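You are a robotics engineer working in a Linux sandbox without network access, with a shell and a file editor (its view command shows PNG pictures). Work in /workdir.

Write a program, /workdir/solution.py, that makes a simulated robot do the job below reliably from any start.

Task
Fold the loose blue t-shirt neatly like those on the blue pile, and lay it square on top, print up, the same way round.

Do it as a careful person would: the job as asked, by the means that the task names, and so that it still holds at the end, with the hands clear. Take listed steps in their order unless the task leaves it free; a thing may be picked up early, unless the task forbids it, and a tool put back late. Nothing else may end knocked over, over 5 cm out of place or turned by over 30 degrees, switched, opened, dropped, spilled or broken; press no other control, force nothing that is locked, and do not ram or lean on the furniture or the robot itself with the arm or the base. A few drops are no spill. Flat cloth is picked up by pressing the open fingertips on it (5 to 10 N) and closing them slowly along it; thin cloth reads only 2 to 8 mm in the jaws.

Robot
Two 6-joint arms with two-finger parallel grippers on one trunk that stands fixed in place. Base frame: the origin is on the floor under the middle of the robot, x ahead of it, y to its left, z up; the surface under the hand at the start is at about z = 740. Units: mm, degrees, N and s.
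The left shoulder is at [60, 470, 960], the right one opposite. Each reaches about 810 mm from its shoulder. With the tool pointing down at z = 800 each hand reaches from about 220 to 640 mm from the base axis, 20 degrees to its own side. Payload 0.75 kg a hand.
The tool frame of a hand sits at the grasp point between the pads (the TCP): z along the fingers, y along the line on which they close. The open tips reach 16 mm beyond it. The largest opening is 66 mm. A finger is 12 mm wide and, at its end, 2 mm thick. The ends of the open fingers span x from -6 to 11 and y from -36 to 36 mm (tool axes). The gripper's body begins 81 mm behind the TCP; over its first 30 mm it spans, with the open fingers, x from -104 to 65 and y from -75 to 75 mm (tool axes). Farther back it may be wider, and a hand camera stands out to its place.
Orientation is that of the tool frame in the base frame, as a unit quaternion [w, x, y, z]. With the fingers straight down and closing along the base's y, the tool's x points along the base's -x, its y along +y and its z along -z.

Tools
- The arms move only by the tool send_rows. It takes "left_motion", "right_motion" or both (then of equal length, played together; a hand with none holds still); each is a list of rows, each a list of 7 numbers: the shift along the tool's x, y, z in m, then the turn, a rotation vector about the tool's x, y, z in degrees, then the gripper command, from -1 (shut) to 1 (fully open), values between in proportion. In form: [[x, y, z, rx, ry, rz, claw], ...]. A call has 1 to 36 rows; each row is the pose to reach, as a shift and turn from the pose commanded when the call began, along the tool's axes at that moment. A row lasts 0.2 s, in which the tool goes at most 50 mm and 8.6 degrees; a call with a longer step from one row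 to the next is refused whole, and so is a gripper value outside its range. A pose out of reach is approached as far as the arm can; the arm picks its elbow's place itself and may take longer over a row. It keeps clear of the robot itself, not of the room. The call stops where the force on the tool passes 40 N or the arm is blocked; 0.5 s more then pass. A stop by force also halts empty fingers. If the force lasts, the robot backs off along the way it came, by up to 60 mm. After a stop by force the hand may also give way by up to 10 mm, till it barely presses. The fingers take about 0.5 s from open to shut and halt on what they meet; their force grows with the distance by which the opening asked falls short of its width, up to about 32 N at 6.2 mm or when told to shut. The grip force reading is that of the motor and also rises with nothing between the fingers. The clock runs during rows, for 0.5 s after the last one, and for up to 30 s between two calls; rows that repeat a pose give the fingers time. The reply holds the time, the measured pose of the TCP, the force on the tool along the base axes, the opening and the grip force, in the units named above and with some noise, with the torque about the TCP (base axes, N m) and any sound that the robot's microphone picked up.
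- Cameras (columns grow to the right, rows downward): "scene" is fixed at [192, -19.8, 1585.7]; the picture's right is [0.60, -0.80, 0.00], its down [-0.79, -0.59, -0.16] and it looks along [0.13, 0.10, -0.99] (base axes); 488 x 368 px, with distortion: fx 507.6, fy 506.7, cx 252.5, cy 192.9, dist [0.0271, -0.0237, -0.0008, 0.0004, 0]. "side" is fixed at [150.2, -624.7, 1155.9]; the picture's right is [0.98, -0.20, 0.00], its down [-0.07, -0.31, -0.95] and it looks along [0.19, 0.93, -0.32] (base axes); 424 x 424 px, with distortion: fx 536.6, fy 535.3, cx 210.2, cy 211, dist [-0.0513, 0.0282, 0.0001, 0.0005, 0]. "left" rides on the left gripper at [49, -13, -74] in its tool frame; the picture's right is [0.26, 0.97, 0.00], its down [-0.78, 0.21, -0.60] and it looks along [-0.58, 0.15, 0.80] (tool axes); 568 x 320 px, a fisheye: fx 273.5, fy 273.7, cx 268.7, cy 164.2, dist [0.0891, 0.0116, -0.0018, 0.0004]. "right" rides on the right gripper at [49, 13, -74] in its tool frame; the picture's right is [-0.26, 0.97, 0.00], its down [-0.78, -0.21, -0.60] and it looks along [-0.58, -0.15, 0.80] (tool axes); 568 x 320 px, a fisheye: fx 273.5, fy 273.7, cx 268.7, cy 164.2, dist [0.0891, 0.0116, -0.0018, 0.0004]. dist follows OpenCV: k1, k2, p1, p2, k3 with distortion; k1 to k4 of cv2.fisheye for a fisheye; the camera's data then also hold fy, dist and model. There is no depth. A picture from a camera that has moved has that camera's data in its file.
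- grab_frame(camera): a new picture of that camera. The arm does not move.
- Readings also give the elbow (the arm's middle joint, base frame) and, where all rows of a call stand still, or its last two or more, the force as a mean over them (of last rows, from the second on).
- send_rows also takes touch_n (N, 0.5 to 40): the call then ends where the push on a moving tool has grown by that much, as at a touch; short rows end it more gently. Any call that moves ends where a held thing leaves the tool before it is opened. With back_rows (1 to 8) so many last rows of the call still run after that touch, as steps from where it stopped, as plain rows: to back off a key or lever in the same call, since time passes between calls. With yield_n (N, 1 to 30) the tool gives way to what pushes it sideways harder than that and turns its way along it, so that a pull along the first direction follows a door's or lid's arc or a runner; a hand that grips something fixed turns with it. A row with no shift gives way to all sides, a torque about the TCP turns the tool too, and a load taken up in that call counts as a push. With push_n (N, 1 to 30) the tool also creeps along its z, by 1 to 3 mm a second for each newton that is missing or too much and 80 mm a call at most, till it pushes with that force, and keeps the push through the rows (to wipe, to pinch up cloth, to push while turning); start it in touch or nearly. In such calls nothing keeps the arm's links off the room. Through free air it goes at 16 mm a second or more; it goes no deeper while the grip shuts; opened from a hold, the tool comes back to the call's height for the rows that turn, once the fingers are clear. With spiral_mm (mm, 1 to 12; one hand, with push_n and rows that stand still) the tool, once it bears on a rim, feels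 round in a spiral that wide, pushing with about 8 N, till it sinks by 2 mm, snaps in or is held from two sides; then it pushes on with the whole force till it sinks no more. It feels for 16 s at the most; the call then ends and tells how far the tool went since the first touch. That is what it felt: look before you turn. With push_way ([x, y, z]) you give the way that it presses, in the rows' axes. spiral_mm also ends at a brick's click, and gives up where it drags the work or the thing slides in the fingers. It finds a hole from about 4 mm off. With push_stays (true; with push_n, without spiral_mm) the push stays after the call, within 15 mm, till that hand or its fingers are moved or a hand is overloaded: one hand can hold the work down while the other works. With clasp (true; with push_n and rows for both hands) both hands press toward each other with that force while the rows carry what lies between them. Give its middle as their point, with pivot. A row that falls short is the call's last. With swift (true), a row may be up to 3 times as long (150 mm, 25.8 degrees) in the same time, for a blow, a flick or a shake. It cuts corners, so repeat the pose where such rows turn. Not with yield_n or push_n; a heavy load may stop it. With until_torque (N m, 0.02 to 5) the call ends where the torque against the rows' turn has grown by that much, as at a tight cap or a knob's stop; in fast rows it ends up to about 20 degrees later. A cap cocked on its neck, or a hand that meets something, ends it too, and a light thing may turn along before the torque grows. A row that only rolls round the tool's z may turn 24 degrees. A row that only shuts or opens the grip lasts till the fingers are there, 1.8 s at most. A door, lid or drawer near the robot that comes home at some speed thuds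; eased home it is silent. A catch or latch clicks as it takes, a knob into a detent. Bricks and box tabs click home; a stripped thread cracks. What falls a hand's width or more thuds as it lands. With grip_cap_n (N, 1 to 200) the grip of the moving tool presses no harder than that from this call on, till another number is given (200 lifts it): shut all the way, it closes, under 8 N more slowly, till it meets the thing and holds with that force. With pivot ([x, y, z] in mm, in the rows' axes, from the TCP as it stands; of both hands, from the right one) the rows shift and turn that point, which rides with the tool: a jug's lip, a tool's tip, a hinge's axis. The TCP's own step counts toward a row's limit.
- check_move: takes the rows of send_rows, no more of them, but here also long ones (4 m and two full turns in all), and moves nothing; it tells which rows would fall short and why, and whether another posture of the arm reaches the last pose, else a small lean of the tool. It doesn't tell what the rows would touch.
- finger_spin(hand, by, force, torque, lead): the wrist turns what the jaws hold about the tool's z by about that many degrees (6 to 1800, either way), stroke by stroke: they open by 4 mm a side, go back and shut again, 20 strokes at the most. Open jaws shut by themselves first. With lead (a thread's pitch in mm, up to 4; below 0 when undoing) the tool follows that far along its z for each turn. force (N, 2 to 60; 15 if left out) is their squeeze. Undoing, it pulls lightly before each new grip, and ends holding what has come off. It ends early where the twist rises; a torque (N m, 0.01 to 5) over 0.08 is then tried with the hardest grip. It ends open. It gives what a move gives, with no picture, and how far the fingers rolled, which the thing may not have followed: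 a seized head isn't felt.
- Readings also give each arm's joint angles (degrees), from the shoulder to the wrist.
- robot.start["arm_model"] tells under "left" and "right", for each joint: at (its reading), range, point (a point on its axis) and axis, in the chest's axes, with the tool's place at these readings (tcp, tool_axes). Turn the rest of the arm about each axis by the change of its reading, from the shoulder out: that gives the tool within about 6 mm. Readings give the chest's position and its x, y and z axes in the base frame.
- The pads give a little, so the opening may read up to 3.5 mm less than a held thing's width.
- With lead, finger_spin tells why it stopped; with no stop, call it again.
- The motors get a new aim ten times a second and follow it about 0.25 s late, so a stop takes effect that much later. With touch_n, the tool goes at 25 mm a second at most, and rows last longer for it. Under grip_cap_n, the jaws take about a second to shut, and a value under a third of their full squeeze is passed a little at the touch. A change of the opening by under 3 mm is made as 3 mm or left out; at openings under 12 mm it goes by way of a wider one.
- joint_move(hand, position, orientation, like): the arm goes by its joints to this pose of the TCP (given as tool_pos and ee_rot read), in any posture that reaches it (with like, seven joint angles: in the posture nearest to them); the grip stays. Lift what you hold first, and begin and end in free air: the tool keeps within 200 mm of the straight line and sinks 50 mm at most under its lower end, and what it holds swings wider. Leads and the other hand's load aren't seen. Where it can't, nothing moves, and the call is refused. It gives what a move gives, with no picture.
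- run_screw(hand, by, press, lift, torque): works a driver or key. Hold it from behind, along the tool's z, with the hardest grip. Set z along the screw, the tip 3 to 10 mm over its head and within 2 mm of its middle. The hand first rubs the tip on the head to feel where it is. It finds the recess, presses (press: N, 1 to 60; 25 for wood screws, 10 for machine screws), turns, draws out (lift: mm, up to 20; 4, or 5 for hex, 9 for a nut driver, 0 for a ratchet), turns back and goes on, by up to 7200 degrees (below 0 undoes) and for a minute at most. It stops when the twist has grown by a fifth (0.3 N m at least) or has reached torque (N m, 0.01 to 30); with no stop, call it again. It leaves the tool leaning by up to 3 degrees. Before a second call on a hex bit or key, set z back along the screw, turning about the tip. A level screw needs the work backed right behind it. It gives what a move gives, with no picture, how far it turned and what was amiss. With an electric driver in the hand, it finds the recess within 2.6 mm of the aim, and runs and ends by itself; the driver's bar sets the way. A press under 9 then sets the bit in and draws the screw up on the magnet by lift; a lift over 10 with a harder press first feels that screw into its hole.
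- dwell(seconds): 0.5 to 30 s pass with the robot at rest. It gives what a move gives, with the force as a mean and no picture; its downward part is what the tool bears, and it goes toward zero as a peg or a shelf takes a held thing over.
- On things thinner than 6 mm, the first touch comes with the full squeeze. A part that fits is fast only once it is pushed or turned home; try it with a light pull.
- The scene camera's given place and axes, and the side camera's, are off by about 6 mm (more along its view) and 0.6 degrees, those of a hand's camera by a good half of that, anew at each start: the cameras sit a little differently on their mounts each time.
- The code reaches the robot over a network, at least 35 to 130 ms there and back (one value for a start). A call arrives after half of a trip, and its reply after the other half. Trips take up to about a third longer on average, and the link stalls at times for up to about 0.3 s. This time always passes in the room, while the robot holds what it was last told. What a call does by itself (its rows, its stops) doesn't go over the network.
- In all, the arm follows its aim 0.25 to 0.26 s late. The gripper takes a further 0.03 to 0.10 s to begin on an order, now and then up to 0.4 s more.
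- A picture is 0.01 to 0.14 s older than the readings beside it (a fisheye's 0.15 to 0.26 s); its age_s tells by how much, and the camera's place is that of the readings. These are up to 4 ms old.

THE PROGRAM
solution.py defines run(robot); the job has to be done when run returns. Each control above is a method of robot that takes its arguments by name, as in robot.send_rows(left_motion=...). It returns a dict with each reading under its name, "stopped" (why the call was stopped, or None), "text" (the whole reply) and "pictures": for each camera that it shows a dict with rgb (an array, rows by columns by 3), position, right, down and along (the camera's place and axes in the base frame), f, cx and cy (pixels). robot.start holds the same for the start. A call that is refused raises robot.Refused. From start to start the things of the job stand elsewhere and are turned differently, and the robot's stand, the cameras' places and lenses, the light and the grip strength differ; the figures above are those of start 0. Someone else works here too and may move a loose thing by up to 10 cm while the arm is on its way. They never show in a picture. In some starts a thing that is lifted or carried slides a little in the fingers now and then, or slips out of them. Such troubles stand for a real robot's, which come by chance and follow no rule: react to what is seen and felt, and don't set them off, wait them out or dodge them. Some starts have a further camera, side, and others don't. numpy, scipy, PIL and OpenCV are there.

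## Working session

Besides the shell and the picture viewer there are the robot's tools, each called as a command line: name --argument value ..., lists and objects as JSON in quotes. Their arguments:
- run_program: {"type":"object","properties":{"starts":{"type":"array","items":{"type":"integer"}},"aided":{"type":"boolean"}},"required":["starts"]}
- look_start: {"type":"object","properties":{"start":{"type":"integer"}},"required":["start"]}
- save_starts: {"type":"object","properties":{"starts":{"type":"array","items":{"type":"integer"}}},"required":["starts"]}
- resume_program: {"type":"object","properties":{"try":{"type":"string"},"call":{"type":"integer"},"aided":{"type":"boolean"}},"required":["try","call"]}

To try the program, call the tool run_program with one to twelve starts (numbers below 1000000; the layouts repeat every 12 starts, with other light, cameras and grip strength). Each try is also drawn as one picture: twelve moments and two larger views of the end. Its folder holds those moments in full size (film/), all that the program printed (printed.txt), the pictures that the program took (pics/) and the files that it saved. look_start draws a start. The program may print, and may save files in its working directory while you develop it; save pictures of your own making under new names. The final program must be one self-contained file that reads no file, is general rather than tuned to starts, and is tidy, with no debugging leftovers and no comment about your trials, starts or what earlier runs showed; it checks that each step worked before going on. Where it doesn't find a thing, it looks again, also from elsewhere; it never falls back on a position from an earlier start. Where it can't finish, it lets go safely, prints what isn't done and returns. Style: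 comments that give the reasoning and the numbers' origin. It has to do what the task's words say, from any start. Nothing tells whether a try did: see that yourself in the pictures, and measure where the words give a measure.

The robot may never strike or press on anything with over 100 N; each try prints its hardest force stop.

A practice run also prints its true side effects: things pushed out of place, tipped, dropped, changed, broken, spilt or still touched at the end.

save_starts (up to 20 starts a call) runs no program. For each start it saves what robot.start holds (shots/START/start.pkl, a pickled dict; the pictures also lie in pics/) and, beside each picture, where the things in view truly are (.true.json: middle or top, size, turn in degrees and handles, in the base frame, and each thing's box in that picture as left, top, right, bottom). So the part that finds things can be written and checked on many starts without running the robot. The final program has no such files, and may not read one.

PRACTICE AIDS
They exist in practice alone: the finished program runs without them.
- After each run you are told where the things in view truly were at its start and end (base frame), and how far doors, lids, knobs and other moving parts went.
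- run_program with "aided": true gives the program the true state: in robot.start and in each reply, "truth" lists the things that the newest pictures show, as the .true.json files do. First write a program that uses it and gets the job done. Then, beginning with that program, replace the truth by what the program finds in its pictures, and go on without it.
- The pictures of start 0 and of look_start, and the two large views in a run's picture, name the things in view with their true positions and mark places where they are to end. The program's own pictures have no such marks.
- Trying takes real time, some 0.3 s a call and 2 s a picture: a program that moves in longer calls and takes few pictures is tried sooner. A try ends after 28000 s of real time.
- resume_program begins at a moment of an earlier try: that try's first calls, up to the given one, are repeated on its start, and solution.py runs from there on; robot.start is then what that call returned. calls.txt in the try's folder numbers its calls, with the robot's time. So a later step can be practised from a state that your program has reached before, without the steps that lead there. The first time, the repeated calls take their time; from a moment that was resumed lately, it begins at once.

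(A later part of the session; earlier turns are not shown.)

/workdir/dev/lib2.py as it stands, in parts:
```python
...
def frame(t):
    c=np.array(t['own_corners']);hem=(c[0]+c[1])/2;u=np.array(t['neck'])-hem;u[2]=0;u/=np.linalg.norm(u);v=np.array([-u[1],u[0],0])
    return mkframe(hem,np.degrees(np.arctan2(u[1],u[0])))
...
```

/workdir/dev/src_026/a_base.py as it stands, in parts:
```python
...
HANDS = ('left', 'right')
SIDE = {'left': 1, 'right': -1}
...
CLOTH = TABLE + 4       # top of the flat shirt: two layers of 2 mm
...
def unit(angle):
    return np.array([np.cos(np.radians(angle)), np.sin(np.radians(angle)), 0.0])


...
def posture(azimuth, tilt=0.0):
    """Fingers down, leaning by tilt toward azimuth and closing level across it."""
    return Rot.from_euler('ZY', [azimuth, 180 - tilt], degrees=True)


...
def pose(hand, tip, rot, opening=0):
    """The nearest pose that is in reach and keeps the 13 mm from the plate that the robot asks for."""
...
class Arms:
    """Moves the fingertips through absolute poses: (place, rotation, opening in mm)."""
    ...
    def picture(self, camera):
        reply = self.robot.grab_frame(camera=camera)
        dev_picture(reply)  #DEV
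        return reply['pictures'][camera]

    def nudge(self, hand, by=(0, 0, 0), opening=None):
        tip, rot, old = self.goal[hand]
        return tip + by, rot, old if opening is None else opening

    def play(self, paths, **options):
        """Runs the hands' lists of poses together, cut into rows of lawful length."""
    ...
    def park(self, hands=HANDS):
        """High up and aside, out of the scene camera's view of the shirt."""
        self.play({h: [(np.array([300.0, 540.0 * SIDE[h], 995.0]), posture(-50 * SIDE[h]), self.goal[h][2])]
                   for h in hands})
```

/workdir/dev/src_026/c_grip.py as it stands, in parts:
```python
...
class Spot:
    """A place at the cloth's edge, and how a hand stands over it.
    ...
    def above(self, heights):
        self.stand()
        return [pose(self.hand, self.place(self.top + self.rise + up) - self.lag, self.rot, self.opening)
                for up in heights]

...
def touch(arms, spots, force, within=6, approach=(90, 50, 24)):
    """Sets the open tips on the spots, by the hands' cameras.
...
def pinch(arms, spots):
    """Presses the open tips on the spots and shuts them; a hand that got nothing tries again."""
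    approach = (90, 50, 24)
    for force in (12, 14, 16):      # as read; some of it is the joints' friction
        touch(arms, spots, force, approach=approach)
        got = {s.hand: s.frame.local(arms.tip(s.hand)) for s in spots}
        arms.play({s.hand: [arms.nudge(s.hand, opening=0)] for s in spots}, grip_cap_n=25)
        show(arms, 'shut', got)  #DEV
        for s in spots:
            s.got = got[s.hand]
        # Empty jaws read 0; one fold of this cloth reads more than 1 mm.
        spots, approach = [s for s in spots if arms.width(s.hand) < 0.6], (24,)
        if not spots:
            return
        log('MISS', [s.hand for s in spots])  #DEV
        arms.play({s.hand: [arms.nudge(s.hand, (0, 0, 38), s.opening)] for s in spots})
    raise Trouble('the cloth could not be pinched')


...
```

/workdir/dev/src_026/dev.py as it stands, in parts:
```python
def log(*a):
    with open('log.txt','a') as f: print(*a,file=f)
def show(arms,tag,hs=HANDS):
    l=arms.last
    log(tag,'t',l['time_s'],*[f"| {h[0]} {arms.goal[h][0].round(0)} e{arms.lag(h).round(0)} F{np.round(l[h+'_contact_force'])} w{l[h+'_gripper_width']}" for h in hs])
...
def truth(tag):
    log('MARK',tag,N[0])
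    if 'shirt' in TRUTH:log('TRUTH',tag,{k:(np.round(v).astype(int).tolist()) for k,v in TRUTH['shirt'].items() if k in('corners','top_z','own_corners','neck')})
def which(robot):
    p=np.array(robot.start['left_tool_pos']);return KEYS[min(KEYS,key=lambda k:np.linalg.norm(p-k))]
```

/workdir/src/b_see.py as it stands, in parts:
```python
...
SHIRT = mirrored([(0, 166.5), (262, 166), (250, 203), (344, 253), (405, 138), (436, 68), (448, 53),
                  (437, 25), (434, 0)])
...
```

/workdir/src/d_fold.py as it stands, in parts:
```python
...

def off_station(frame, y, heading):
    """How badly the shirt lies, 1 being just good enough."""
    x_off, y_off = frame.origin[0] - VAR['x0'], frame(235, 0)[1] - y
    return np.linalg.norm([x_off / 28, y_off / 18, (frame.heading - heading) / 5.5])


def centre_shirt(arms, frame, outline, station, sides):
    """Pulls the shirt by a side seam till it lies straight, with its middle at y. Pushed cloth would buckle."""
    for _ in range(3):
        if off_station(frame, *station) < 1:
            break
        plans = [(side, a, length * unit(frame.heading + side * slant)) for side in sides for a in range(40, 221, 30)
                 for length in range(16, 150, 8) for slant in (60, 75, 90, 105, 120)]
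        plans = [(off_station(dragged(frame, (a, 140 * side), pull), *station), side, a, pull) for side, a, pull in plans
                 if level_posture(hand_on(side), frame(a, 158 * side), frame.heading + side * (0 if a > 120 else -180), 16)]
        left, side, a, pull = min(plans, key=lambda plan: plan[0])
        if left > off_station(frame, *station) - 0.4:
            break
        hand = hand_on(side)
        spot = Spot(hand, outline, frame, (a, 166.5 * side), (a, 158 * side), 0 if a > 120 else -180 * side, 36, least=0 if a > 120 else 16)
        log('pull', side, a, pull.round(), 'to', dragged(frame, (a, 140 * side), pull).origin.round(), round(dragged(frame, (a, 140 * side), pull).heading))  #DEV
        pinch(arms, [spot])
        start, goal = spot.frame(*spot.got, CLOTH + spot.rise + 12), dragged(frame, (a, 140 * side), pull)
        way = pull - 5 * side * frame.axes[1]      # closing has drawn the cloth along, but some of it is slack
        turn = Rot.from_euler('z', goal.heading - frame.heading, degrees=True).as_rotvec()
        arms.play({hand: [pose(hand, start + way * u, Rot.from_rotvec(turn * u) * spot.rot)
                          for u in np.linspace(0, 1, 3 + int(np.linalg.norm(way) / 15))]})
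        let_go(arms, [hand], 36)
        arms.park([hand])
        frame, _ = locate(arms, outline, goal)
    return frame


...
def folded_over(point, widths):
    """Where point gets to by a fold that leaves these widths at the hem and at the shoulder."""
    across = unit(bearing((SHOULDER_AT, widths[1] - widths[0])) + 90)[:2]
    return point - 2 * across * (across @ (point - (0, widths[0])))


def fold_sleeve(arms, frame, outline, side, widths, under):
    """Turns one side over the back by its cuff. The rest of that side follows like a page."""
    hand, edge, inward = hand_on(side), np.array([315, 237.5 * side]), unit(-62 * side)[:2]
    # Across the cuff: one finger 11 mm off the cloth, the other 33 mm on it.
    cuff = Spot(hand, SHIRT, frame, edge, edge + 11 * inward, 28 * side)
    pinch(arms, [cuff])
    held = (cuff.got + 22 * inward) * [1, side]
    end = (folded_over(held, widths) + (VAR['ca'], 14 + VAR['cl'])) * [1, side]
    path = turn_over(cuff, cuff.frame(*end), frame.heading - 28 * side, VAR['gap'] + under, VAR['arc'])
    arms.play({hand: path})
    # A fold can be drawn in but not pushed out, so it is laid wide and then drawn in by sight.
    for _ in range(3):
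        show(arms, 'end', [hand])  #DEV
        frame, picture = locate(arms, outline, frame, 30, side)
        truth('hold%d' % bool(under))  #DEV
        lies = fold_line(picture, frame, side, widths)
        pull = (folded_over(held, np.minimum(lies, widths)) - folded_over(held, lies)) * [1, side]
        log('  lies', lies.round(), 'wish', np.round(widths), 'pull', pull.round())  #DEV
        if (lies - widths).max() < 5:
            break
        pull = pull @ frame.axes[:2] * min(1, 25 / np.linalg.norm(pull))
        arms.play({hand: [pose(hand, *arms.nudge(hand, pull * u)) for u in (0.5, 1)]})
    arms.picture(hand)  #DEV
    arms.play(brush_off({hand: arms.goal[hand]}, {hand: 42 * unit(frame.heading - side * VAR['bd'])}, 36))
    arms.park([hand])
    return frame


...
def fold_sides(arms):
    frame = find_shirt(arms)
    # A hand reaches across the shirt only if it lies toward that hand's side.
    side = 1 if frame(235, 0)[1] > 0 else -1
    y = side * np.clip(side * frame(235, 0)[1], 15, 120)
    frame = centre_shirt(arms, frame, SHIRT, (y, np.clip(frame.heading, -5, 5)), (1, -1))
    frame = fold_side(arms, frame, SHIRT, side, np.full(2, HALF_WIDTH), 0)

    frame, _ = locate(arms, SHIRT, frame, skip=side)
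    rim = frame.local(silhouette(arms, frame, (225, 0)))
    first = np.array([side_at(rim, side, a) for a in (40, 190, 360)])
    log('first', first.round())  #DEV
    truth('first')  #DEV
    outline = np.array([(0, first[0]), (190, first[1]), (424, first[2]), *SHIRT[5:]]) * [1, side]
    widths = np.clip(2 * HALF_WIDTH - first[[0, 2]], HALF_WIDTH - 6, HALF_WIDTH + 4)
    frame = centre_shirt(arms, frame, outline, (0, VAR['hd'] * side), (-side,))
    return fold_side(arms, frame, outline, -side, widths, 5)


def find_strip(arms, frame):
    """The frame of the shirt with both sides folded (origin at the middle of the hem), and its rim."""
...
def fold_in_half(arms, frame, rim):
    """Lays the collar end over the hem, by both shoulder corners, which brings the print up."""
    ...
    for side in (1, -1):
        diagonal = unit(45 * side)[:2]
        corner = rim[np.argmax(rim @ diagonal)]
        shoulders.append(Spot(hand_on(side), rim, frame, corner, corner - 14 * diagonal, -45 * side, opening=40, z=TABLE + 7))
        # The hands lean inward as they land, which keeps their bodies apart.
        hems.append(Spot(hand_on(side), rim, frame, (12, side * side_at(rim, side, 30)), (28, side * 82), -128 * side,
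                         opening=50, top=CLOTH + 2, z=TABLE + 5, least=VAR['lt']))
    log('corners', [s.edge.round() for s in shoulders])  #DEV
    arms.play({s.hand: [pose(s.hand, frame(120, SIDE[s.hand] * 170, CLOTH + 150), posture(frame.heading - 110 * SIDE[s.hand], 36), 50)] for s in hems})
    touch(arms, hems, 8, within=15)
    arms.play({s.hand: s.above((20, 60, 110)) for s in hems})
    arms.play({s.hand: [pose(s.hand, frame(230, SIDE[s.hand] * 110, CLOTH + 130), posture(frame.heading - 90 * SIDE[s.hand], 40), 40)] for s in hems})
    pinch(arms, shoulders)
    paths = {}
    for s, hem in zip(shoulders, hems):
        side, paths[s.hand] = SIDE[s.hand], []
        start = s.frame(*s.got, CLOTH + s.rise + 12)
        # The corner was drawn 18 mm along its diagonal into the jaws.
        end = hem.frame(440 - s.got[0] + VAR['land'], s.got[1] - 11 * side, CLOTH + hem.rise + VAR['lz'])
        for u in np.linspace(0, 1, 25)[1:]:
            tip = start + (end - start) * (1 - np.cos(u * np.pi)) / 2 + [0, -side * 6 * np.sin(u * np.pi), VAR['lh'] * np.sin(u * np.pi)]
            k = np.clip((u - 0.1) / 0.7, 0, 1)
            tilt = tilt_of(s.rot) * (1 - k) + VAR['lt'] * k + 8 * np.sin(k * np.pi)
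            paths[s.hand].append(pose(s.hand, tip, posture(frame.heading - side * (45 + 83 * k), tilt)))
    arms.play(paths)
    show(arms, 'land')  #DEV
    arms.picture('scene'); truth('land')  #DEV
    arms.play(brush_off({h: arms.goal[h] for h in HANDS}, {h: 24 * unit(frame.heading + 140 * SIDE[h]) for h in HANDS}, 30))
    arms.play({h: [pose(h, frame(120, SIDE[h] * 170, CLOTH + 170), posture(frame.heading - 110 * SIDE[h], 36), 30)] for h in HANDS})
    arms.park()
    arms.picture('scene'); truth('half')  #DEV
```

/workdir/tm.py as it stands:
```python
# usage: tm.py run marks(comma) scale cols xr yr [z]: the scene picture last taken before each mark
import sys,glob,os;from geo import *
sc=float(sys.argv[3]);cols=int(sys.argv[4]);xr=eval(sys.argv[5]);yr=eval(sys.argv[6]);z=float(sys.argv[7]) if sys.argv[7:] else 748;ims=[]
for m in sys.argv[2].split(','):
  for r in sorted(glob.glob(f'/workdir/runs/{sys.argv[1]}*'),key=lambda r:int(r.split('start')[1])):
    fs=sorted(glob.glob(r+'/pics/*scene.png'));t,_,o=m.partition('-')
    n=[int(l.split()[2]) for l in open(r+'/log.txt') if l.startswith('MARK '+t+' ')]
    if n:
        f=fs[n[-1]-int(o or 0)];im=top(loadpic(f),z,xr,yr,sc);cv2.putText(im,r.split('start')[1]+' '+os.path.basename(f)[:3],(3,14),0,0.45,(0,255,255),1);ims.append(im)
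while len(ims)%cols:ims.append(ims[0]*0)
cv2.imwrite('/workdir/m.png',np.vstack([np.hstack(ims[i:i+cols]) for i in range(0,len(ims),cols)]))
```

View /workdir/m.png

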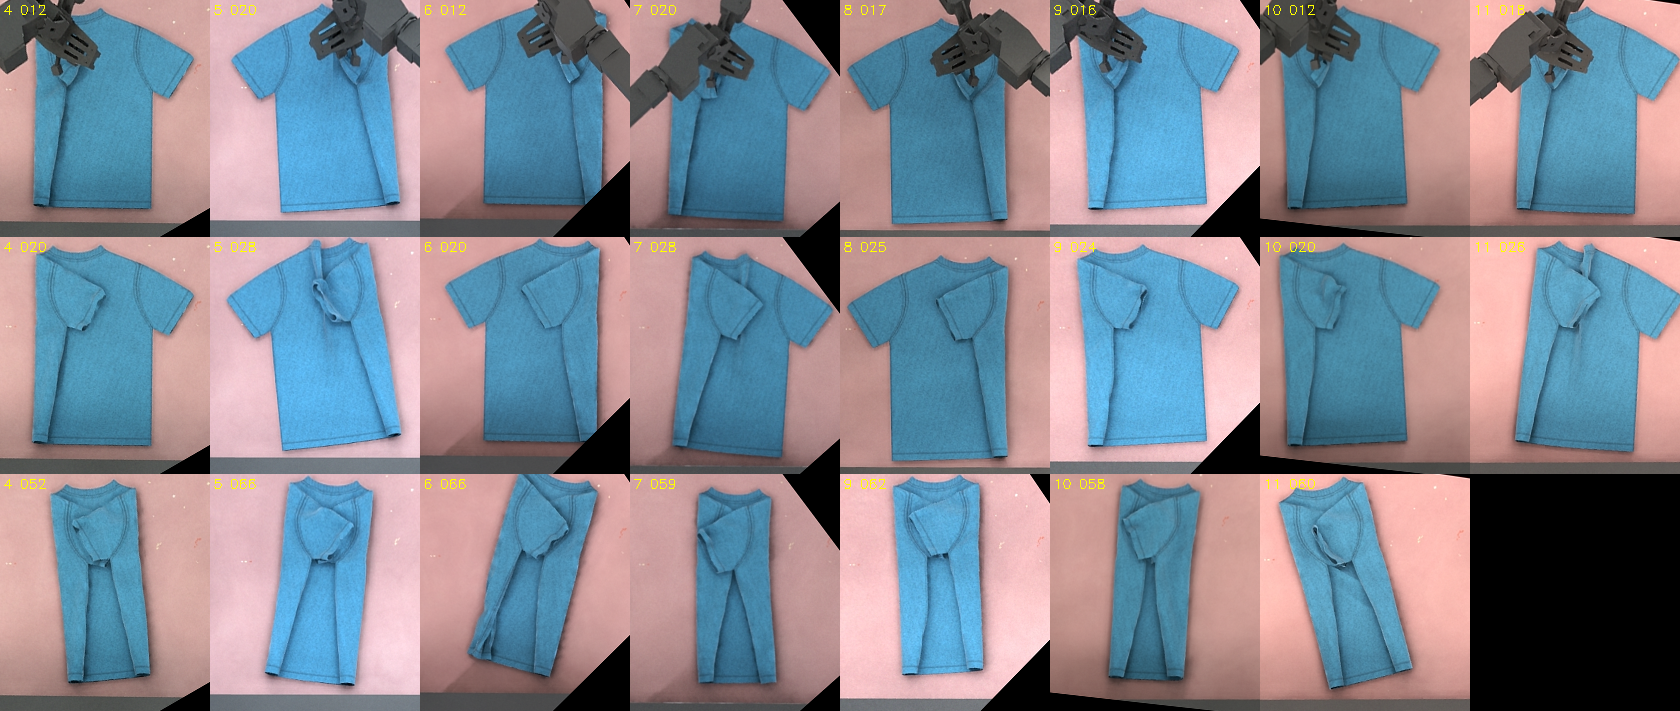

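```bash
cd /workdir; for k in 4 6 7 8 10 11; do echo == $k; grep -E "^end|^shut|edge|locate|^pull" runs/027_start$k/log.txt | cut -c1-150; done; tail -12 runs/027_start4/log.txt | cut -c1-200;  tail -5 runs/027_start8/log.txt | cut -c1-200; tail -22 runs/027_start10/log.txt | cut -c1-200
```

```text
== 4
shut t 8.9 | l [543. 276. 731.] e[  4. -10.  11.] F[-2.  0. 11.] w4.1
end t 12.9 | l [549.  55. 754.] e[ 2. -1.  5.] F[-2.  1.  3.] w3.8
locate [224.  67.] -1.5 0.99
  edge [(20, 90), (65, 92), (110, 92), (155, 92), (200, 92), (245, 93), (290, 91)] 340.0
locate [224.  67.] -1.5 0.99
locate [224.  67.] -1.5 0.99
pull -1 190 [ -2. -64.   0.] to [214.  -8.   0.] 2
shut t 26.8 | r [ 404. -101.  730.] e[ 2.  8. 11.] F[-0.  1. 12.] w2.4
locate [207.  -6.] 2.3301440453257314 0.98
shut t 40.5 | r [ 531. -230.  727.] e[ 4.  8. 13.] F[-4. -1. 12.] w3.5
end t 44.5 | r [539.   1. 757.] e[ 2. -0.  2.] F[-13. -13.   4.] w3.5
locate [216.  -3.] -0.16985595467426862 0.99
  edge [(20, 106), (65, 103), (110, 99), (155, 96), (200, 94), (245, 93), (290, 94)] 299.0
end t 45.7 | r [547.   8. 757.] e[ 0. -0. -4.] F[12. 13. -0.] w3.5
locate [216.  -3.] -0.16985595467426862 0.99
  edge [(20, 92), (65, 92), (110, 90), (155, 89), (200, 87), (245, 89), (290, 90)] 292.0
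locate [224. -11.] 5.330144045325731 0.99
== 6
shut t 10.4 | r [ 532. -299.  730.] e[ 6.  8. 12.] F[-2.  0. 10.] w3.6
end t 14.4 | r [546. -70. 753.] e[3. 1. 7.] F[2. 3. 4.] w3.6
locate [232. -75.] -0.5 0.99
  edge [(37, 94), (82, 95), (127, 94), (172, 95), (217, 96), (262, 93)] 289.0
locate [231. -73.] -1.0 0.99
locate [231. -73.] -1.0 0.99
pull 1 190 [-19.  78.   0.] to [210.   7.   0.] -2
shut t 29.9 | l [400.  76. 732.] e[ 4. -6. 12.] F[-7.  7. 10.] w3.1
locate [207.   9.] -2.152579065012426 0.98
shut t 44.3 | l [507. 223. 730.] e[ 6. -6. 13.] F[-1.  0. 11.] w2.9
end t 48.4 | l [520.   9. 760.] e[3. 2. 1.] F[ 4. -4.  1.] w2.9
locate [210.  11.] -0.6525790650124259 0.99
  edge [(20, 101), (65, 155), (110, 139), (155, 121), (200, 94), (245, 96), (290, 97)] 328.0
end t 49.7 | l [535. -11. 760.] e[4. 1. 2.] F[ 5. -5.  2.] w2.9
locate [216.  15.] -3.652579065012426 0.99
  edge [(20, 95), (65, 147), (110, 128), (155, 106), (200, 91), (245, 91), (290, 94)] 319.0
end t 51.0 | l [550. -31. 760.] e[ 3.  3. -2.] F[ 9. -9.  1.] w2.9
locate [228.  19.] -7.152579065012426 1.0
  edge [(20, 87), (65, 145), (110, 122), (155, 98), (200, 83), (245, 88)] 308.0
locate [252.  23.] -13.652579065012425 0.98
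shut t 69.1 | l [332. 133. 733.] e[ 1. -6. 10.] F[-6.  4. 14.] w2.9
end t 73.3 | l [272.  90. 758.] e[ 6. -1.  5.] F[ 2. -2.  3.] w2.7
== 7
shut t 12.7 | l [533. 273. 732.] e[ 3. -6. 10.] F[-5.  1.  9.] w1.9
end t 16.7 | l [534.  42. 754.] e[ 0.  3. -5.] F[-8.  8.  0.] w1.9
locate [200.  59.] -2.0 0.99
  edge [(20, 108), (65, 107), (110, 104), (155, 103), (200, 104), (245, 102)] 276.0
end t 18.0 | l [537.  24. 754.] e[-1.  2. -1.] F[-11.  10.   2.] w1.9
locate [200.  59.] -2.0 0.98
  edge [(20, 98), (65, 99), (110, 99), (155, 98), (200, 98), (245, 97)] 266.0
end t 19.2 | l [538.  13. 754.] e[2. 1. 1.] F[ 4. -4.  2.] w1.9
locate [201.  61.] -3.0 0.98
  edge [(20, 88), (65, 89), (110, 89), (155, 89), (200, 91), (245, 90)] 258.0
locate [208.  64.] -4.5 0.99
locate [208.  64.] -4.5 0.99
pull -1 220 [ 21. -43.   0.] to [216.   2.   0.] 0
shut t 33.8 | r [ 411. -115.  731.] e[ 3. 10. 12.] F[-2. -2. 13.] w2.6
locate [207.   7.] 1.4374546510757682 0.96
shut t 46.9 | r [ 505. -207.  730.] e[ 6.  9. 13.] F[-8. -3. 12.] w3.3
end t 50.8 | r [520.  15. 760.] e[3. 0. 3.] F[ 1. -0.  2.] w3.3
locate [222.   9.] 0.9374546510757682 0.98
  edge [(20, 133), (65, 125), (110, 117), (155, 112), (370, 95)] 400.0
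end t 52.0 | r [536.  32. 760.] e[ 1. -0.  0.] F[5. 5. 1.] w3.3
locate [222.   9.] 0.9374546510757682 0.98
  edge [(20, 99), (65, 99), (110, 96), (155, 93), (200, 91)] 400.0
locate [219.   9.] 0.9374546510757682 0.98
== 8
shut t 9.9 | r [ 530. -275.  731.] e[ 2.  8. 10.] F[-10.  -4.  14.] w2.5
end t 13.9 | r [533. -38. 752.] e[-0.  1.  2.] F[4. 4. 2.] w2.5
locate [193. -50.] 1.5 0.99
  edge [(20, 103), (65, 101), (110, 101), (155, 101), (200, 100), (245, 100), (290, 103)] 323.0
end t 15.1 | r [532. -19. 752.] e[-1.  2.  3.] F[-5. -5.  4.] w2.5
locate [193. -48.] 1.0 0.99
  edge [(20, 96), (65, 97), (110, 98), (155, 96), (200, 97), (245, 95), (290, 93)] 305.0
end t 16.4 | r [535. -16. 752.] e[0. 3. 2.] F[4. 4. 2.] w2.5
locate [195. -50.] 1.5 0.99
  edge [(20, 88), (65, 86), (110, 87), (155, 87), (200, 88), (245, 88), (290, 89)] 304.0
locate [195. -50.] 1.5 0.99
locate [195. -50.] 1.5 0.99
pull 1 220 [11. 47.  0.] to [199.   8.   0.] -1
shut t 34.0 | l [418. 115. 730.] e[ 2. -7. 11.] F[-1.  0. 12.] w2.5
locate [193.   6.] -1.4955942207243782 0.98
== 10
shut t 10.1 | l [529. 303. 730.] e[ 5. -5. 11.] F[-8.  3. 11.] w2.6
end t 14.2 | l [551.  77. 753.] e[ 2. -0.  3.] F[ 3. -1.  3.] w2.5
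locate [225.  72.] 3.0 0.99
  edge [(20, 98), (65, 97), (110, 96), (155, 93), (200, 94), (245, 94), (290, 92), (335, 95)] 339.0
locate [225.  72.] 3.0 0.99
locate [225.  72.] 3.0 0.99
pull -1 220 [-18. -86.   0.] to [212.  -5.   0.] 1
shut t 29.1 | r [457. -83. 727.] e[ 1.  9. 14.] F[-8. -6. 12.] w2.3
locate [214.   9.] -3.726504924782511 0.98
shut t 45.1 | r [ 522. -249.  730.] e[ 2.  6. 10.] F[-11.  -4.  12.] w2.5
end t 49.1 | r [554. -10. 757.] e[2. 1. 6.] F[3. 2. 3.] w2.4
locate [223.  11.] -5.72650492478251 0.99
  edge [(20, 114), (65, 111), (110, 107), (155, 101), (200, 95), (245, 94), (290, 92), (335, 95)] 355.0
end t 50.3 | r [569.   1. 757.] e[-2.  2.  1.] F[4. 4. 2.] w2.4
locate [223.  10.] -4.72650492478251 0.99
  edge [(20, 98), (65, 97), (110, 95), (155, 93), (200, 91), (245, 88), (290, 87), (335, 93)] 352.0
end t 51.4 | r [575.   5. 757.] e[-3.  2.  1.] F[-8. -7.  4.] w2.4
locate [226.   7.] -3.7265049247825104 0.99
  edge [(20, 87), (65, 87), (110, 87), (155, 86), (200, 86), (245, 85), (290, 87), (335, 93)] 347.0
locate [227.   9.] -3.7265049247825104 0.99
== 11
shut t 12.9 | l [536. 248. 731.] e[ 3. -9. 10.] F[-3.  1.  9.] w3.6
end t 16.9 | l [542.  20. 754.] e[ 1.  0. -0.] F[ 7. -7.  1.] w3.2
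locate [217.  34.] -1.5 0.97
  edge [(20, 96), (65, 96), (110, 96), (155, 97), (200, 97), (245, 97)] 282.0
end t 18.1 | l [540.   7. 754.] e[-0.  3. -2.] F[-10.  11.   3.] w3.2
locate [217.  34.] -1.5 0.98
  edge [(20, 95), (65, 94), (110, 94), (155, 94), (200, 92), (245, 91)] 275.0
locate [222.  38.] -3.5 0.98
locate [222.  38.] -3.5 0.99
pull -1 100 [ -2. -32.   0.] to [210.  -1.   0.] 0
shut t 33.8 | r [ 311. -134.  732.] e[ 2.  8. 11.] F[ 0.  2. 12.] w2.2
locate [215.   7.] -1.6192773105474894 0.97
shut t 48.0 | r [ 507. -240.  730.] e[ 6.  8. 12.] F[-7. -2.  9.] w3.6
end t 52.0 | r [535. -17. 758.] e[ 2. -2.  1.] F[-8. -7.  3.] w3.2
locate [215.   3.] -0.11927731054748936 0.98
  edge [(20, 105), (65, 106), (110, 103), (155, 103), (200, 105), (245, 109), (290, 112)] 293.0
end t 53.2 | r [534.   8. 758.] e[ 2. -5. -8.] F[16. 13. -0.] w3.2
locate [218.  -0.] 2.8807226894525106 0.98
  edge [(20, 98), (65, 100), (110, 99), (155, 102), (200, 106), (245, 106)] 275.0
end t 54.3 | r [528.  32. 758.] e[ 0. -1. -4.] F[ 7.  9. -0.] w3.2
locate [219.  -5.] 6.380722689452511 0.98
  edge [(20, 95), (65, 96), (110, 97), (155, 99), (200, 102)] 240.0
locate [231. -15.] 17.88072268945251 0.99
  lies [92. 85.] wish [92. 90.] pull [0. 0.]
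locate [224. -11.] 5.330144045325731 0.99
MARK hem1 11
TRUTH hem1 {'corners': [[238, -109, 757], [653, -73, 748], [635, 115, 749], [218, 69, 747]], 'top_z': 767, 'own_corners': [[245, -100, 749], [224, 55, 746], [568, -38, 753], [572, 60, 761]], 'neck': [
out 93 [91, 91, 94]
strip [228. -12.] 5.4 len 436.0 w [181, 183, 182, 182, 187]
MARK second 12
TRUTH second {'corners': [[238, -109, 757], [653, -73, 748], [635, 115, 749], [218, 69, 747]], 'top_z': 767, 'own_corners': [[245, -100, 749], [224, 55, 746], [568, -38, 753], [572, 60, 761]], 'neck':
corners [array([416.,  91.]), array([414., -93.])]
  look left [-22. -18.] 10 0.94 lag [0. 0. 4.] tilt 34.0 az -128.0 rise 0
  look right [-13. -13.] 0 0.9 lag [3. 3. 6.] tilt 34.0 az 128.0 rise 0
TROUBLE a move was stopped: stopped in row 4 (left hand): the force on the tool passed its limit at 40 N (the readings are from after the stop) (hand on the robot's body); the commanded pose is now th
  look left [-17.  -5.] 4 0.99 lag [-0. -0.  5.] tilt 0.0 az 28.0 rise 0
down t 45.2 | l [500. 222. 730.] e[ 1. -2. 10.] F[-3.  2. 13.] w45.0
  look left [ 3. -0.] 4 0.98 lag [ 1. -2. 10.] tilt 0.0 az 28.0 rise -4
  miss left [4. 0.]
TROUBLE a move was stopped: stopped in row 1 (left hand): the force on the tool passed its limit at 40 N (the readings are from after the stop); the commanded pose is now the measured one
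out 71 [70, 70, 76]
strip [229.  20.] -4.2 len 435.0 w [163, 165, 163, 164, 170]
MARK second 13
TRUTH second {'corners': [[650, -106, 744], [661, 66, 747], [240, 96, 756], [234, -65, 754]], 'top_z': 771, 'own_corners': [[248, -58, 759], [243, 80, 746], [576, -41, 753], [579, 59, 757]], 'neck': [
corners [array([419.,  81.]), array([418., -88.])]
  look left [-7.  6.] 6 0.89 lag [ 2. -1.  4.] tilt 34.0 az -128.0 rise 0
  look right [-13.  -1.] 0 0.94 lag [-0. -0.  5.] tilt 34.0 az 128.0 rise 0
down t 64.1 | l [253. 109. 739.] e[ 3. -1.  9.] F[-2.  8. 14.] w50.4 | r [237. -67. 739.] e[2. 3. 9.] F[-4. -7. 11.] w50.3
  look left [-7. -1.] 10 0.86 lag [ 3. -1.  9.] tilt 34.0 az -128.0 rise 2
  miss left [-7. -3.]
  look right [ 15. -16.] 12 0.93 lag [2. 3. 9.] tilt 34.0 az 128.0 rise 2
  miss right [ 13. -17.]
down t 68.1 | r [250. -84. 734.] e[1. 1. 8.] F[-5. -8. 12.] w49.7
  look right [-18.  12.] 0 0.89 lag [1. 1. 8.] tilt 34.0 az 128.0 rise -4
  miss right [-17.  13.]
down t 70.4 | r [237. -70. 735.] e[-0.  4. 10.] F[-5. -7. 14.] w49.9
  look right [22. -8.] 12 0.98 lag [-0.  4. 10.] tilt 34.0 az 128.0 rise 0
  miss right [ 19. -11.]
down t 74.2 | r [256. -81. 733.] e[1. 1. 9.] F[ -7. -13.  18.] w48.7
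  look right [-23.   9.] 0 0.9 lag [1. 1. 9.] tilt 34.0 az 128.0 rise -4
  miss right [-24.  12.]
TROUBLE the cloth could not be aimed at
```

```bash
cd /workdir; python - <<'E'
s=open('src/d_fold.py').read()
s=s.replace('''    cuff = Spot(hand, SHIRT, frame, edge, edge + 11 * inward, 28 * side)
    pinch(arms, [cuff])
    held = (cuff.got + 22 * inward) * [1, side]
    end = (folded_over(held, widths) + (VAR['ca'], 14 + VAR['cl'])) * [1, side]
''','''    op = VAR['bite'] + 11
    cuff = Spot(hand, SHIRT, frame, edge, edge + (op / 2 - 11) * inward, 28 * side, op)
    pinch(arms, [cuff])
    held = (cuff.got + op / 2 * inward) * [1, side]
    end = (folded_over(held, widths) + (VAR['ca'], 14 + VAR['cl'])) * [1, side]
''')
s=s.replace("        if (lies - widths).max() < 5:\n","        if (lies - widths).max() < 6 or tries == 2:\n").replace("    for _ in range(3):\n        show(arms, 'end'","    for tries in range(3):\n        show(arms, 'end'")
s=s.replace("{hand: 42 * unit(frame.heading - side * VAR['bd'])}, 36))","{hand: VAR['br'] * unit(frame.heading - side * VAR['bd'])}, VAR['ro']))")
s=s.replace("return np.linalg.norm([x_off / 28,","return np.linalg.norm([x_off / 18,")
s=s.replace("for slant in (60, 75, 90, 105, 120)]","for slant in range(60, 121 if a > 70 else 166, 15)]")
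s=s.replace("    y = side * np.clip(side * frame(235, 0)[1], 15, 120)\n    frame = centre_shirt(arms, frame, SHIRT, (y, np.clip(frame.heading, -5, 5)), (1, -1))","    y = side * np.clip(side * frame(235, 0)[1], 15, 120)\n    frame = centre_shirt(arms, frame, SHIRT, (np.clip(frame.origin[0], 190, 230), y, np.clip(frame.heading, -5, 5)), (1, -1))")
s=s.replace("def off_station(frame, y, heading):","def off_station(frame, x, y, heading):").replace("frame.origin[0] - VAR['x0']","frame.origin[0] - x").replace("(0, VAR['hd'] * side), (-side,))","(VAR['x0'], 0, VAR['hd'] * side), (-side,))")
# half fold without survey
s=s.replace('''    arms.play({s.hand: [pose(s.hand, frame(120, SIDE[s.hand] * 170, CLOTH + 150), posture(frame.heading - 110 * SIDE[s.hand], 36), 50)] for s in hems})
    touch(arms, hems, 8, within=15)
    arms.play({s.hand: s.above((20, 60, 110)) for s in hems})
    arms.play({s.hand: [pose(s.hand, frame(230, SIDE[s.hand] * 110, CLOTH + 130), posture(frame.heading - 90 * SIDE[s.hand], 40), 40)] for s in hems})
''','')
s=s.replace("    arms.picture('scene'); truth('land')  #DEV\n","    arms.picture('scene'); truth('land'); arms.picture('left'); arms.picture('right')  #DEV\n")
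s=s.replace("{h: 24 * unit(frame.heading + 140 * SIDE[h]) for h in HANDS}, 30))","{h: VAR['hbr'] * unit(frame.heading + 140 * SIDE[h]) for h in HANDS}, 30))")
open('src/d_fold.py','w').write(s)
s=open('src/c_grip.py').read()
s=s.replace('''        arms.play({s.hand: [arms.nudge(s.hand, opening=0)] for s in spots}, grip_cap_n=25)
''','''        try:
            arms.play({s.hand: [arms.nudge(s.hand, opening=0)] for s in spots}, grip_cap_n=25)
        except Trouble:
            log('STOP in shut')  #DEV
            # A fingertip has snagged, and the stop has halted the fingers: begin again.
            arms.play({s.hand: [arms.nudge(s.hand, (0, 0, up), s.opening) for up in (0, 0, 30)] for s in spots})
            continue
''')
open('src/c_grip.py','w').write(s)
E
cat > src/x3.py <<'E'
VAR={}
def run(robot):
    arms=Arms(robot);k=which(robot);VAR.update(x0=195,ha=-4,hl=0,hy=5,cl=8,bite=(33,23)[k%2],br=(0,36)[k//2%2],gap=(22,32)[k//4%2],ro=40,bd=88,arc=0.1,ca=7,hb=0,hd=1,lt=34,land=0,lz=30,lh=(120,70)[k//2%2],hbr=(0,24)[k%2]);log(VAR)
    try:
        arms.park();F,rim=find_strip(arms,fold_sides(arms));fold_in_half(arms,F,rim)
    except Trouble as e:
        log('TROUBLE',e);print(e)
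E
python mk.py x3
```

```text
(no output)
```

run_program --starts '[4,5,6,7,8,9,10,11]' --aided true

```text
start 4: the program ran to its end; ended at 104 s after 87 calls; force stops 0; side effects: none; picture: runs/028_start4/film.png
truly, at the start (base frame, mm): blue t-shirt middle [451.0, 41.0, 742.0], its own corners (two of the hem, then the upper outer ends) [[212.0, -115.0, 742.0], [228.0, 218.0, 742.0], [578.0, 287.0, 743.0], [554.0, -217.0, 743.0]], the middle of its top edge [654.0, 31.0, 742.0], 100% lying open; folded blue t-shirt middle [339.0, 468.0, 792.0], turned -106.0 degrees; folded blue t-shirt middle [347.0, 460.0, 771.0], turned -105.0 degrees; folded blue t-shirt middle [342.0, 469.0, 750.0], turned -108.0 degrees
truly, at the end (base frame, mm): blue t-shirt middle [316.0, -15.0, 757.0], its own corners (two of the hem, then the upper outer ends) [[231.0, -118.0, 752.0], [211.0, 56.0, 747.0], [295.0, -42.0, 757.0], [338.0, -31.0, 745.0]], the middle of its top edge [230.0, -12.0, 750.0], 26% lying open; folded blue t-shirt middle [339.0, 468.0, 792.0], turned -106.0 degrees; folded blue t-shirt middle [347.0, 460.0, 771.0], turned -105.0 degrees; folded blue t-shirt middle [342.0, 469.0, 750.0], turned -108.0 degrees

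start 5: the program ran to its end; ended at 87 s after 79 calls; force stops 0; side effects: none; picture: runs/028_start5/film.png
truly, at the start (base frame, mm): blue t-shirt middle [446.0, -66.0, 742.0], its own corners (two of the hem, then the upper outer ends) [[228.0, -250.0, 742.0], [202.0, 82.0, 742.0], [541.0, 194.0, 743.0], [580.0, -308.0, 743.0]], the middle of its top edge [648.0, -50.0, 742.0], 100% lying open; folded blue t-shirt middle [395.0, 393.0, 792.0], turned -90.0 degrees
truly, at the end (base frame, mm): blue t-shirt middle [303.0, 12.0, 755.0], its own corners (two of the hem, then the upper outer ends) [[197.0, -62.0, 748.0], [217.0, 106.0, 748.0], [285.0, 43.0, 750.0], [293.0, 46.0, 758.0]], the middle of its top edge [200.0, 17.0, 748.0], 26% lying open; folded blue t-shirt middle [395.0, 393.0, 792.0], turned -90.0 degrees; folded blue t-shirt middle [407.0, 392.0, 771.0], turned -89.0 degrees; folded blue t-shirt middle [399.0, 396.0, 750.0], turned -92.0 degrees

start 6: the program ran to its end; ended at 119 s after 90 calls; force stops 0; side effects: none; picture: runs/028_start6/film.png
truly, at the start (base frame, mm): blue t-shirt middle [444.0, -66.0, 742.0], its own corners (two of the hem, then the upper outer ends) [[216.0, -238.0, 742.0], [209.0, 95.0, 742.0], [553.0, 189.0, 743.0], [565.0, -316.0, 743.0]], the middle of its top edge [647.0, -61.0, 742.0], 100% lying open; folded blue t-shirt middle [398.0, 495.0, 792.0], turned -70.0 degrees; folded blue t-shirt middle [409.0, 496.0, 771.0], turned -69.0 degrees; folded blue t-shirt middle [402.0, 501.0, 750.0], turned -72.0 degrees
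truly, at the end (base frame, mm): blue t-shirt middle [302.0, 16.0, 755.0], its own corners (two of the hem, then the upper outer ends) [[184.0, -45.0, 748.0], [184.0, 77.0, 754.0], [327.0, -12.0, 745.0], [279.0, 30.0, 756.0]], the middle of its top edge [210.0, 34.0, 746.0], 29% lying open; folded blue t-shirt middle [398.0, 495.0, 792.0], turned -70.0 degrees; folded blue t-shirt middle [409.0, 496.0, 771.0], turned -69.0 degrees; folded blue t-shirt middle [402.0, 501.0, 750.0], turned -72.0 degrees

start 7: the program ran to its end; ended at 80 s after 68 calls; force stops 0; side effects: none; picture: runs/028_start7/film.png
truly, at the start (base frame, mm): blue t-shirt middle [430.0, 40.0, 742.0], its own corners (two of the hem, then the upper outer ends) [[189.0, -111.0, 742.0], [210.0, 221.0, 742.0], [561.0, 285.0, 743.0], [528.0, -219.0, 743.0]], the middle of its top edge [633.0, 28.0, 742.0], 100% lying open; folded blue t-shirt middle [377.0, 409.0, 792.0], turned -80.0 degrees; folded blue t-shirt middle [389.0, 415.0, 771.0], turned -79.0 degrees; folded blue t-shirt middle [382.0, 419.0, 750.0], turned -82.0 degrees
truly, at the end (base frame, mm): blue t-shirt middle [305.0, -15.0, 755.0], its own corners (two of the hem, then the upper outer ends) [[205.0, -72.0, 746.0], [213.0, 58.0, 755.0], [279.0, -88.0, 762.0], [288.0, 21.0, 759.0]], the middle of its top edge [203.0, 5.0, 768.0], 25% lying open; folded blue t-shirt middle [377.0, 409.0, 792.0], turned -80.0 degrees; folded blue t-shirt middle [389.0, 415.0, 771.0], turned -79.0 degrees; folded blue t-shirt middle [382.0, 419.0, 750.0], turned -82.0 degrees

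start 8: the program ran to its end; ended at 80 s after 73 calls; force stops 0; side effects: none; picture: runs/028_start8/film.png
truly, at the start (base frame, mm): blue t-shirt middle [428.0, -39.0, 742.0], its own corners (two of the hem, then the upper outer ends) [[205.0, -217.0, 742.0], [188.0, 115.0, 742.0], [530.0, 219.0, 743.0], [556.0, -285.0, 743.0]], the middle of its top edge [631.0, -28.0, 742.0], 100% lying open; folded blue t-shirt middle [408.0, 385.0, 792.0], turned -69.0 degrees; folded blue t-shirt middle [419.0, 384.0, 771.0], turned -67.0 degrees; folded blue t-shirt middle [412.0, 388.0, 750.0], turned -70.0 degrees
truly, at the end (base frame, mm): blue t-shirt middle [310.0, 4.0, 755.0], its own corners (two of the hem, then the upper outer ends) [[213.0, -74.0, 746.0], [222.0, 68.0, 746.0], [328.0, -16.0, 745.0], [304.0, 26.0, 767.0]], the middle of its top edge [197.0, 17.0, 746.0], 26% lying open; folded blue t-shirt middle [408.0, 385.0, 792.0], turned -69.0 degrees; folded blue t-shirt middle [419.0, 384.0, 771.0], turned -67.0 degrees; folded blue t-shirt middle [412.0, 388.0, 750.0], turned -70.0 degrees

start 9: the program ran to its end; ended at 59 s after 55 calls; force stops 0; side effects: none; picture: runs/028_start9/film.png
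truly, at the start (base frame, mm): blue t-shirt middle [451.0, 53.0, 742.0], its own corners (two of the hem, then the upper outer ends) [[223.0, -119.0, 742.0], [216.0, 214.0, 742.0], [560.0, 308.0, 743.0], [572.0, -197.0, 742.0]], the middle of its top edge [654.0, 57.0, 742.0], 100% lying open; folded blue t-shirt middle [388.0, 442.0, 792.0], turned -79.0 degrees; folded blue t-shirt middle [400.0, 447.0, 771.0], turned -77.0 degrees; folded blue t-shirt middle [393.0, 452.0, 750.0], turned -80.0 degrees
truly, at the end (base frame, mm): blue t-shirt middle [439.0, -7.0, 747.0], its own corners (two of the hem, then the upper outer ends) [[212.0, -72.0, 749.0], [227.0, 94.0, 747.0], [547.0, -62.0, 758.0], [558.0, 40.0, 754.0]], the middle of its top edge [635.0, -31.0, 742.0], 52% lying open; folded blue t-shirt middle [388.0, 442.0, 792.0], turned -79.0 degrees; folded blue t-shirt middle [400.0, 447.0, 771.0], turned -77.0 degrees; folded blue t-shirt middle [393.0, 452.0, 750.0], turned -80.0 degrees
a place to grip is out of reach

start 10: the program ran to its end; ended at 75 s after 58 calls; force stops 0; side effects: none; picture: runs/028_start10/film.png
truly, at the start (base frame, mm): blue t-shirt middle [460.0, 68.0, 742.0], its own corners (two of the hem, then the upper outer ends) [[231.0, -102.0, 742.0], [226.0, 231.0, 742.0], [569.0, 321.0, 742.0], [579.0, -183.0, 743.0]], the middle of its top edge [663.0, 71.0, 742.0], 100% lying open; folded blue t-shirt middle [371.0, 412.0, 792.0], turned -70.0 degrees; folded blue t-shirt middle [382.0, 411.0, 771.0], turned -68.0 degrees; folded blue t-shirt middle [374.0, 416.0, 750.0], turned -71.0 degrees
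truly, at the end (base frame, mm): blue t-shirt middle [434.0, -28.0, 747.0], its own corners (two of the hem, then the upper outer ends) [[217.0, -89.0, 746.0], [214.0, 54.0, 746.0], [529.0, -94.0, 753.0], [569.0, 1.0, 761.0]], the middle of its top edge [629.0, -40.0, 742.0], 53% lying open; folded blue t-shirt middle [371.0, 412.0, 792.0], turned -70.0 degrees; folded blue t-shirt middle [382.0, 411.0, 771.0], turned -68.0 degrees; folded blue t-shirt middle [374.0, 416.0, 750.0], turned -71.0 degrees
a place to grip is out of reach

start 11: the program ran to its end; ended at 76 s after 68 calls; force stops 0; side effects: print tee is still touched; picture: runs/028_start11/film.png
truly, at the start (base frame, mm): blue t-shirt middle [437.0, 20.0, 742.0], its own corners (two of the hem, then the upper outer ends) [[199.0, -137.0, 742.0], [213.0, 196.0, 742.0], [563.0, 267.0, 743.0], [541.0, -237.0, 743.0]], the middle of its top edge [640.0, 11.0, 742.0], 100% lying open; folded blue t-shirt middle [344.0, 496.0, 792.0], turned -64.0 degrees; folded blue t-shirt middle [354.0, 495.0, 771.0], turned -63.0 degrees; folded blue t-shirt middle [346.0, 497.0, 750.0], turned -66.0 degrees
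truly, at the end (base frame, mm): blue t-shirt middle [412.0, -8.0, 747.0], its own corners (two of the hem, then the upper outer ends) [[189.0, -85.0, 748.0], [186.0, 60.0, 746.0], [524.0, -46.0, 756.0], [526.0, 47.0, 757.0]], the middle of its top edge [608.0, 3.0, 742.0], 54% lying open
the cloth could not be aimed at
```

```bash
cd /workdir; for k in 4 5 6 7 8 9 10 11; do echo == $k; grep -E "lies|^out|strip|TROUBLE|SHORT|MISS|STOP|^land|^pull" runs/028_start$k/log.txt | cut -c1-170; done; python tm.py 028 first,second,land,half 2.2 8 "(160,680)" "(-230,230)"
```

```text
== 4
  lies [97. 87.] wish [92 92] pull [ 3. -2.]
out 98 [95, 92, 88]
pull -1 160 [-18. -61.   0.] to [198.  -6.   0.] 1
  lies [130.  62.] wish [89. 96.] pull [23. 24.]
  lies [115.  50.] wish [89. 96.] pull [15. 16.]
  lies [94. 41.] wish [89. 96.] pull [3. 3.]
out 119 [72, 55, 89]
strip [204.  -6.] -0.7 len 431.0 w [186, 172, 163, 167, 171]
land t 97.2 | l [236.  55. 774.] e[ 3. -2.  5.] F[ 2. -2.  4.] w3.2 | r [241. -70. 774.] e[5. 3. 6.] F[2. 0. 4.] w3.2
== 5
  lies [100. 105.] wish [92 92] pull [-2. 24.]
  lies [98. 95.] wish [92 92] pull [2. 8.]
  lies [87. 92.] wish [92 92] pull [ 0. -0.]
out 90 [88, 89, 94]
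pull 1 160 [-25.  76.   0.] to [189.  -2.   0.] 0
  lies [130.  76.] wish [96. 92.] pull [ 19. -20.]
  lies [109.  69.] wish [96. 92.] pull [ 8. -7.]
  lies [98. 65.] wish [96. 92.] pull [ 1. -1.]
out 118 [86, 72, 87]
strip [197.  17.] -3.1 len 431.0 w [192, 169, 165, 172, 179]
land t 79.8 | l [246.  83. 774.] e[ 3. -4.  6.] F[ 1. -1.  3.] w3.4 | r [229. -48. 774.] e[4. 1. 6.] F[1. 1. 4.] w2.7
== 6
  lies [85. 90.] wish [92 92] pull [ 0. -0.]
out 88 [87, 88, 90]
pull 1 160 [-43.  77.   0.] to [189.   3.   0.] -1
MISS ['left']
  lies [154.  63.] wish [96. 94.] pull [ 30. -36.]
  lies [135.  60.] wish [96. 94.] pull [ 21. -23.]
  lies [113.  52.] wish [96. 94.] pull [ 10. -10.]
out 135 [54, 76, 74]
strip [198.  22.] -2.5 len 440.0 w [191, 189, 179, 172, 168]
land t 111.7 | l [230.  81. 774.] e[ 6. -1.  4.] F[ 3. -1.  4.] w2.3 | r [222. -41. 774.] e[5. 3. 6.] F[2. 1. 4.] w2.7
== 7
  lies [106. 100.] wish [92 92] pull [  3. -19.]
  lies [94. 88.] wish [92 92] pull [ 1. -1.]
out 69 [67, 67, 72]
pull -1 190 [ -2. -48.   0.] to [191.   1.   0.] 0
  lies [101.  86.] wish [96. 96.] pull [3. 3.]
out 102 [70, 97, 96]
strip [194. -15.] 1.2 len 429.0 w [166, 164, 163, 162, 167]
land t 73.0 | l [222.  46. 774.] e[ 6. -1.  5.] F[ 1. -1.  3.] w3.0 | r [236. -72. 774.] e[6. 3. 5.] F[2. 2. 4.] w2.6
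== 8
  lies [ 97. 102.] wish [92 92] pull [-3. 18.]
  lies [91. 93.] wish [92 92] pull [-0.  1.]
out 96 [94, 94, 95]
pull 1 220 [12. 47.  0.] to [198.  10.   0.] -2
  lies [130.  62.] wish [92. 90.] pull [ 21. -22.]
  lies [102.  61.] wish [92. 90.] pull [ 6. -6.]
  lies [95. 61.] wish [92. 90.] pull [ 2. -2.]
out 93 [91, 82, 74]
strip [198.   5.] -0.5 len 437.0 w [181, 178, 175, 168, 166]
land t 72.9 | l [223.  69. 774.] e[ 3. -1.  5.] F[ 2. -1.  4.] w3.4 | r [227. -55. 774.] e[4. 3. 6.] F[2. 0. 4.] w3.4
== 9
  lies [90. 96.] wish [92 92] pull [-2. -6.]
out 93 [90, 89, 93]
pull -1 190 [-30. -57.   0.] to [197.   3.   0.] 0
  lies [117.  79.] wish [93. 91.] pull [14. 13.]
  lies [90. 86.] wish [93. 91.] pull [ 0. -0.]
out 94 [92, 86, 89]
strip [216.  14.] -5.5 len 430.0 w [180, 178, 174, 177, 181]
TROUBLE a place to grip is out of reach
== 10
  lies [91. 85.] wish [92 92] pull [0. 0.]
out 92 [91, 88, 87]
pull -1 190 [-40. -78.   0.] to [192.   4.   0.] 0
pull -1 40 [ 10. -22.   0.] to [202.  -4.   0.] -2
  lies [132.  84.] wish [93. 96.] pull [19. 21.]
  lies [97. 85.] wish [93. 96.] pull [2. 2.]
out 105 [103, 89, 103]
strip [202.  -7.] -4.7 len 430.0 w [189, 187, 179, 184, 188]
TROUBLE a place to grip is out of reach
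== 11
  lies [96. 98.] wish [92 92] pull [ -1. -11.]
out 100 [98, 96, 100]
pull -1 70 [-12. -38.   0.] to [195.  -9.   0.] 2
  lies [90. 86.] wish [88. 86.] pull [1. 1.]
out 95 [93, 90, 95]
strip [189. -14.] 2.1 len 446.0 w [187, 187, 189, 188, 192]
TROUBLE the cloth could not be aimed at
```

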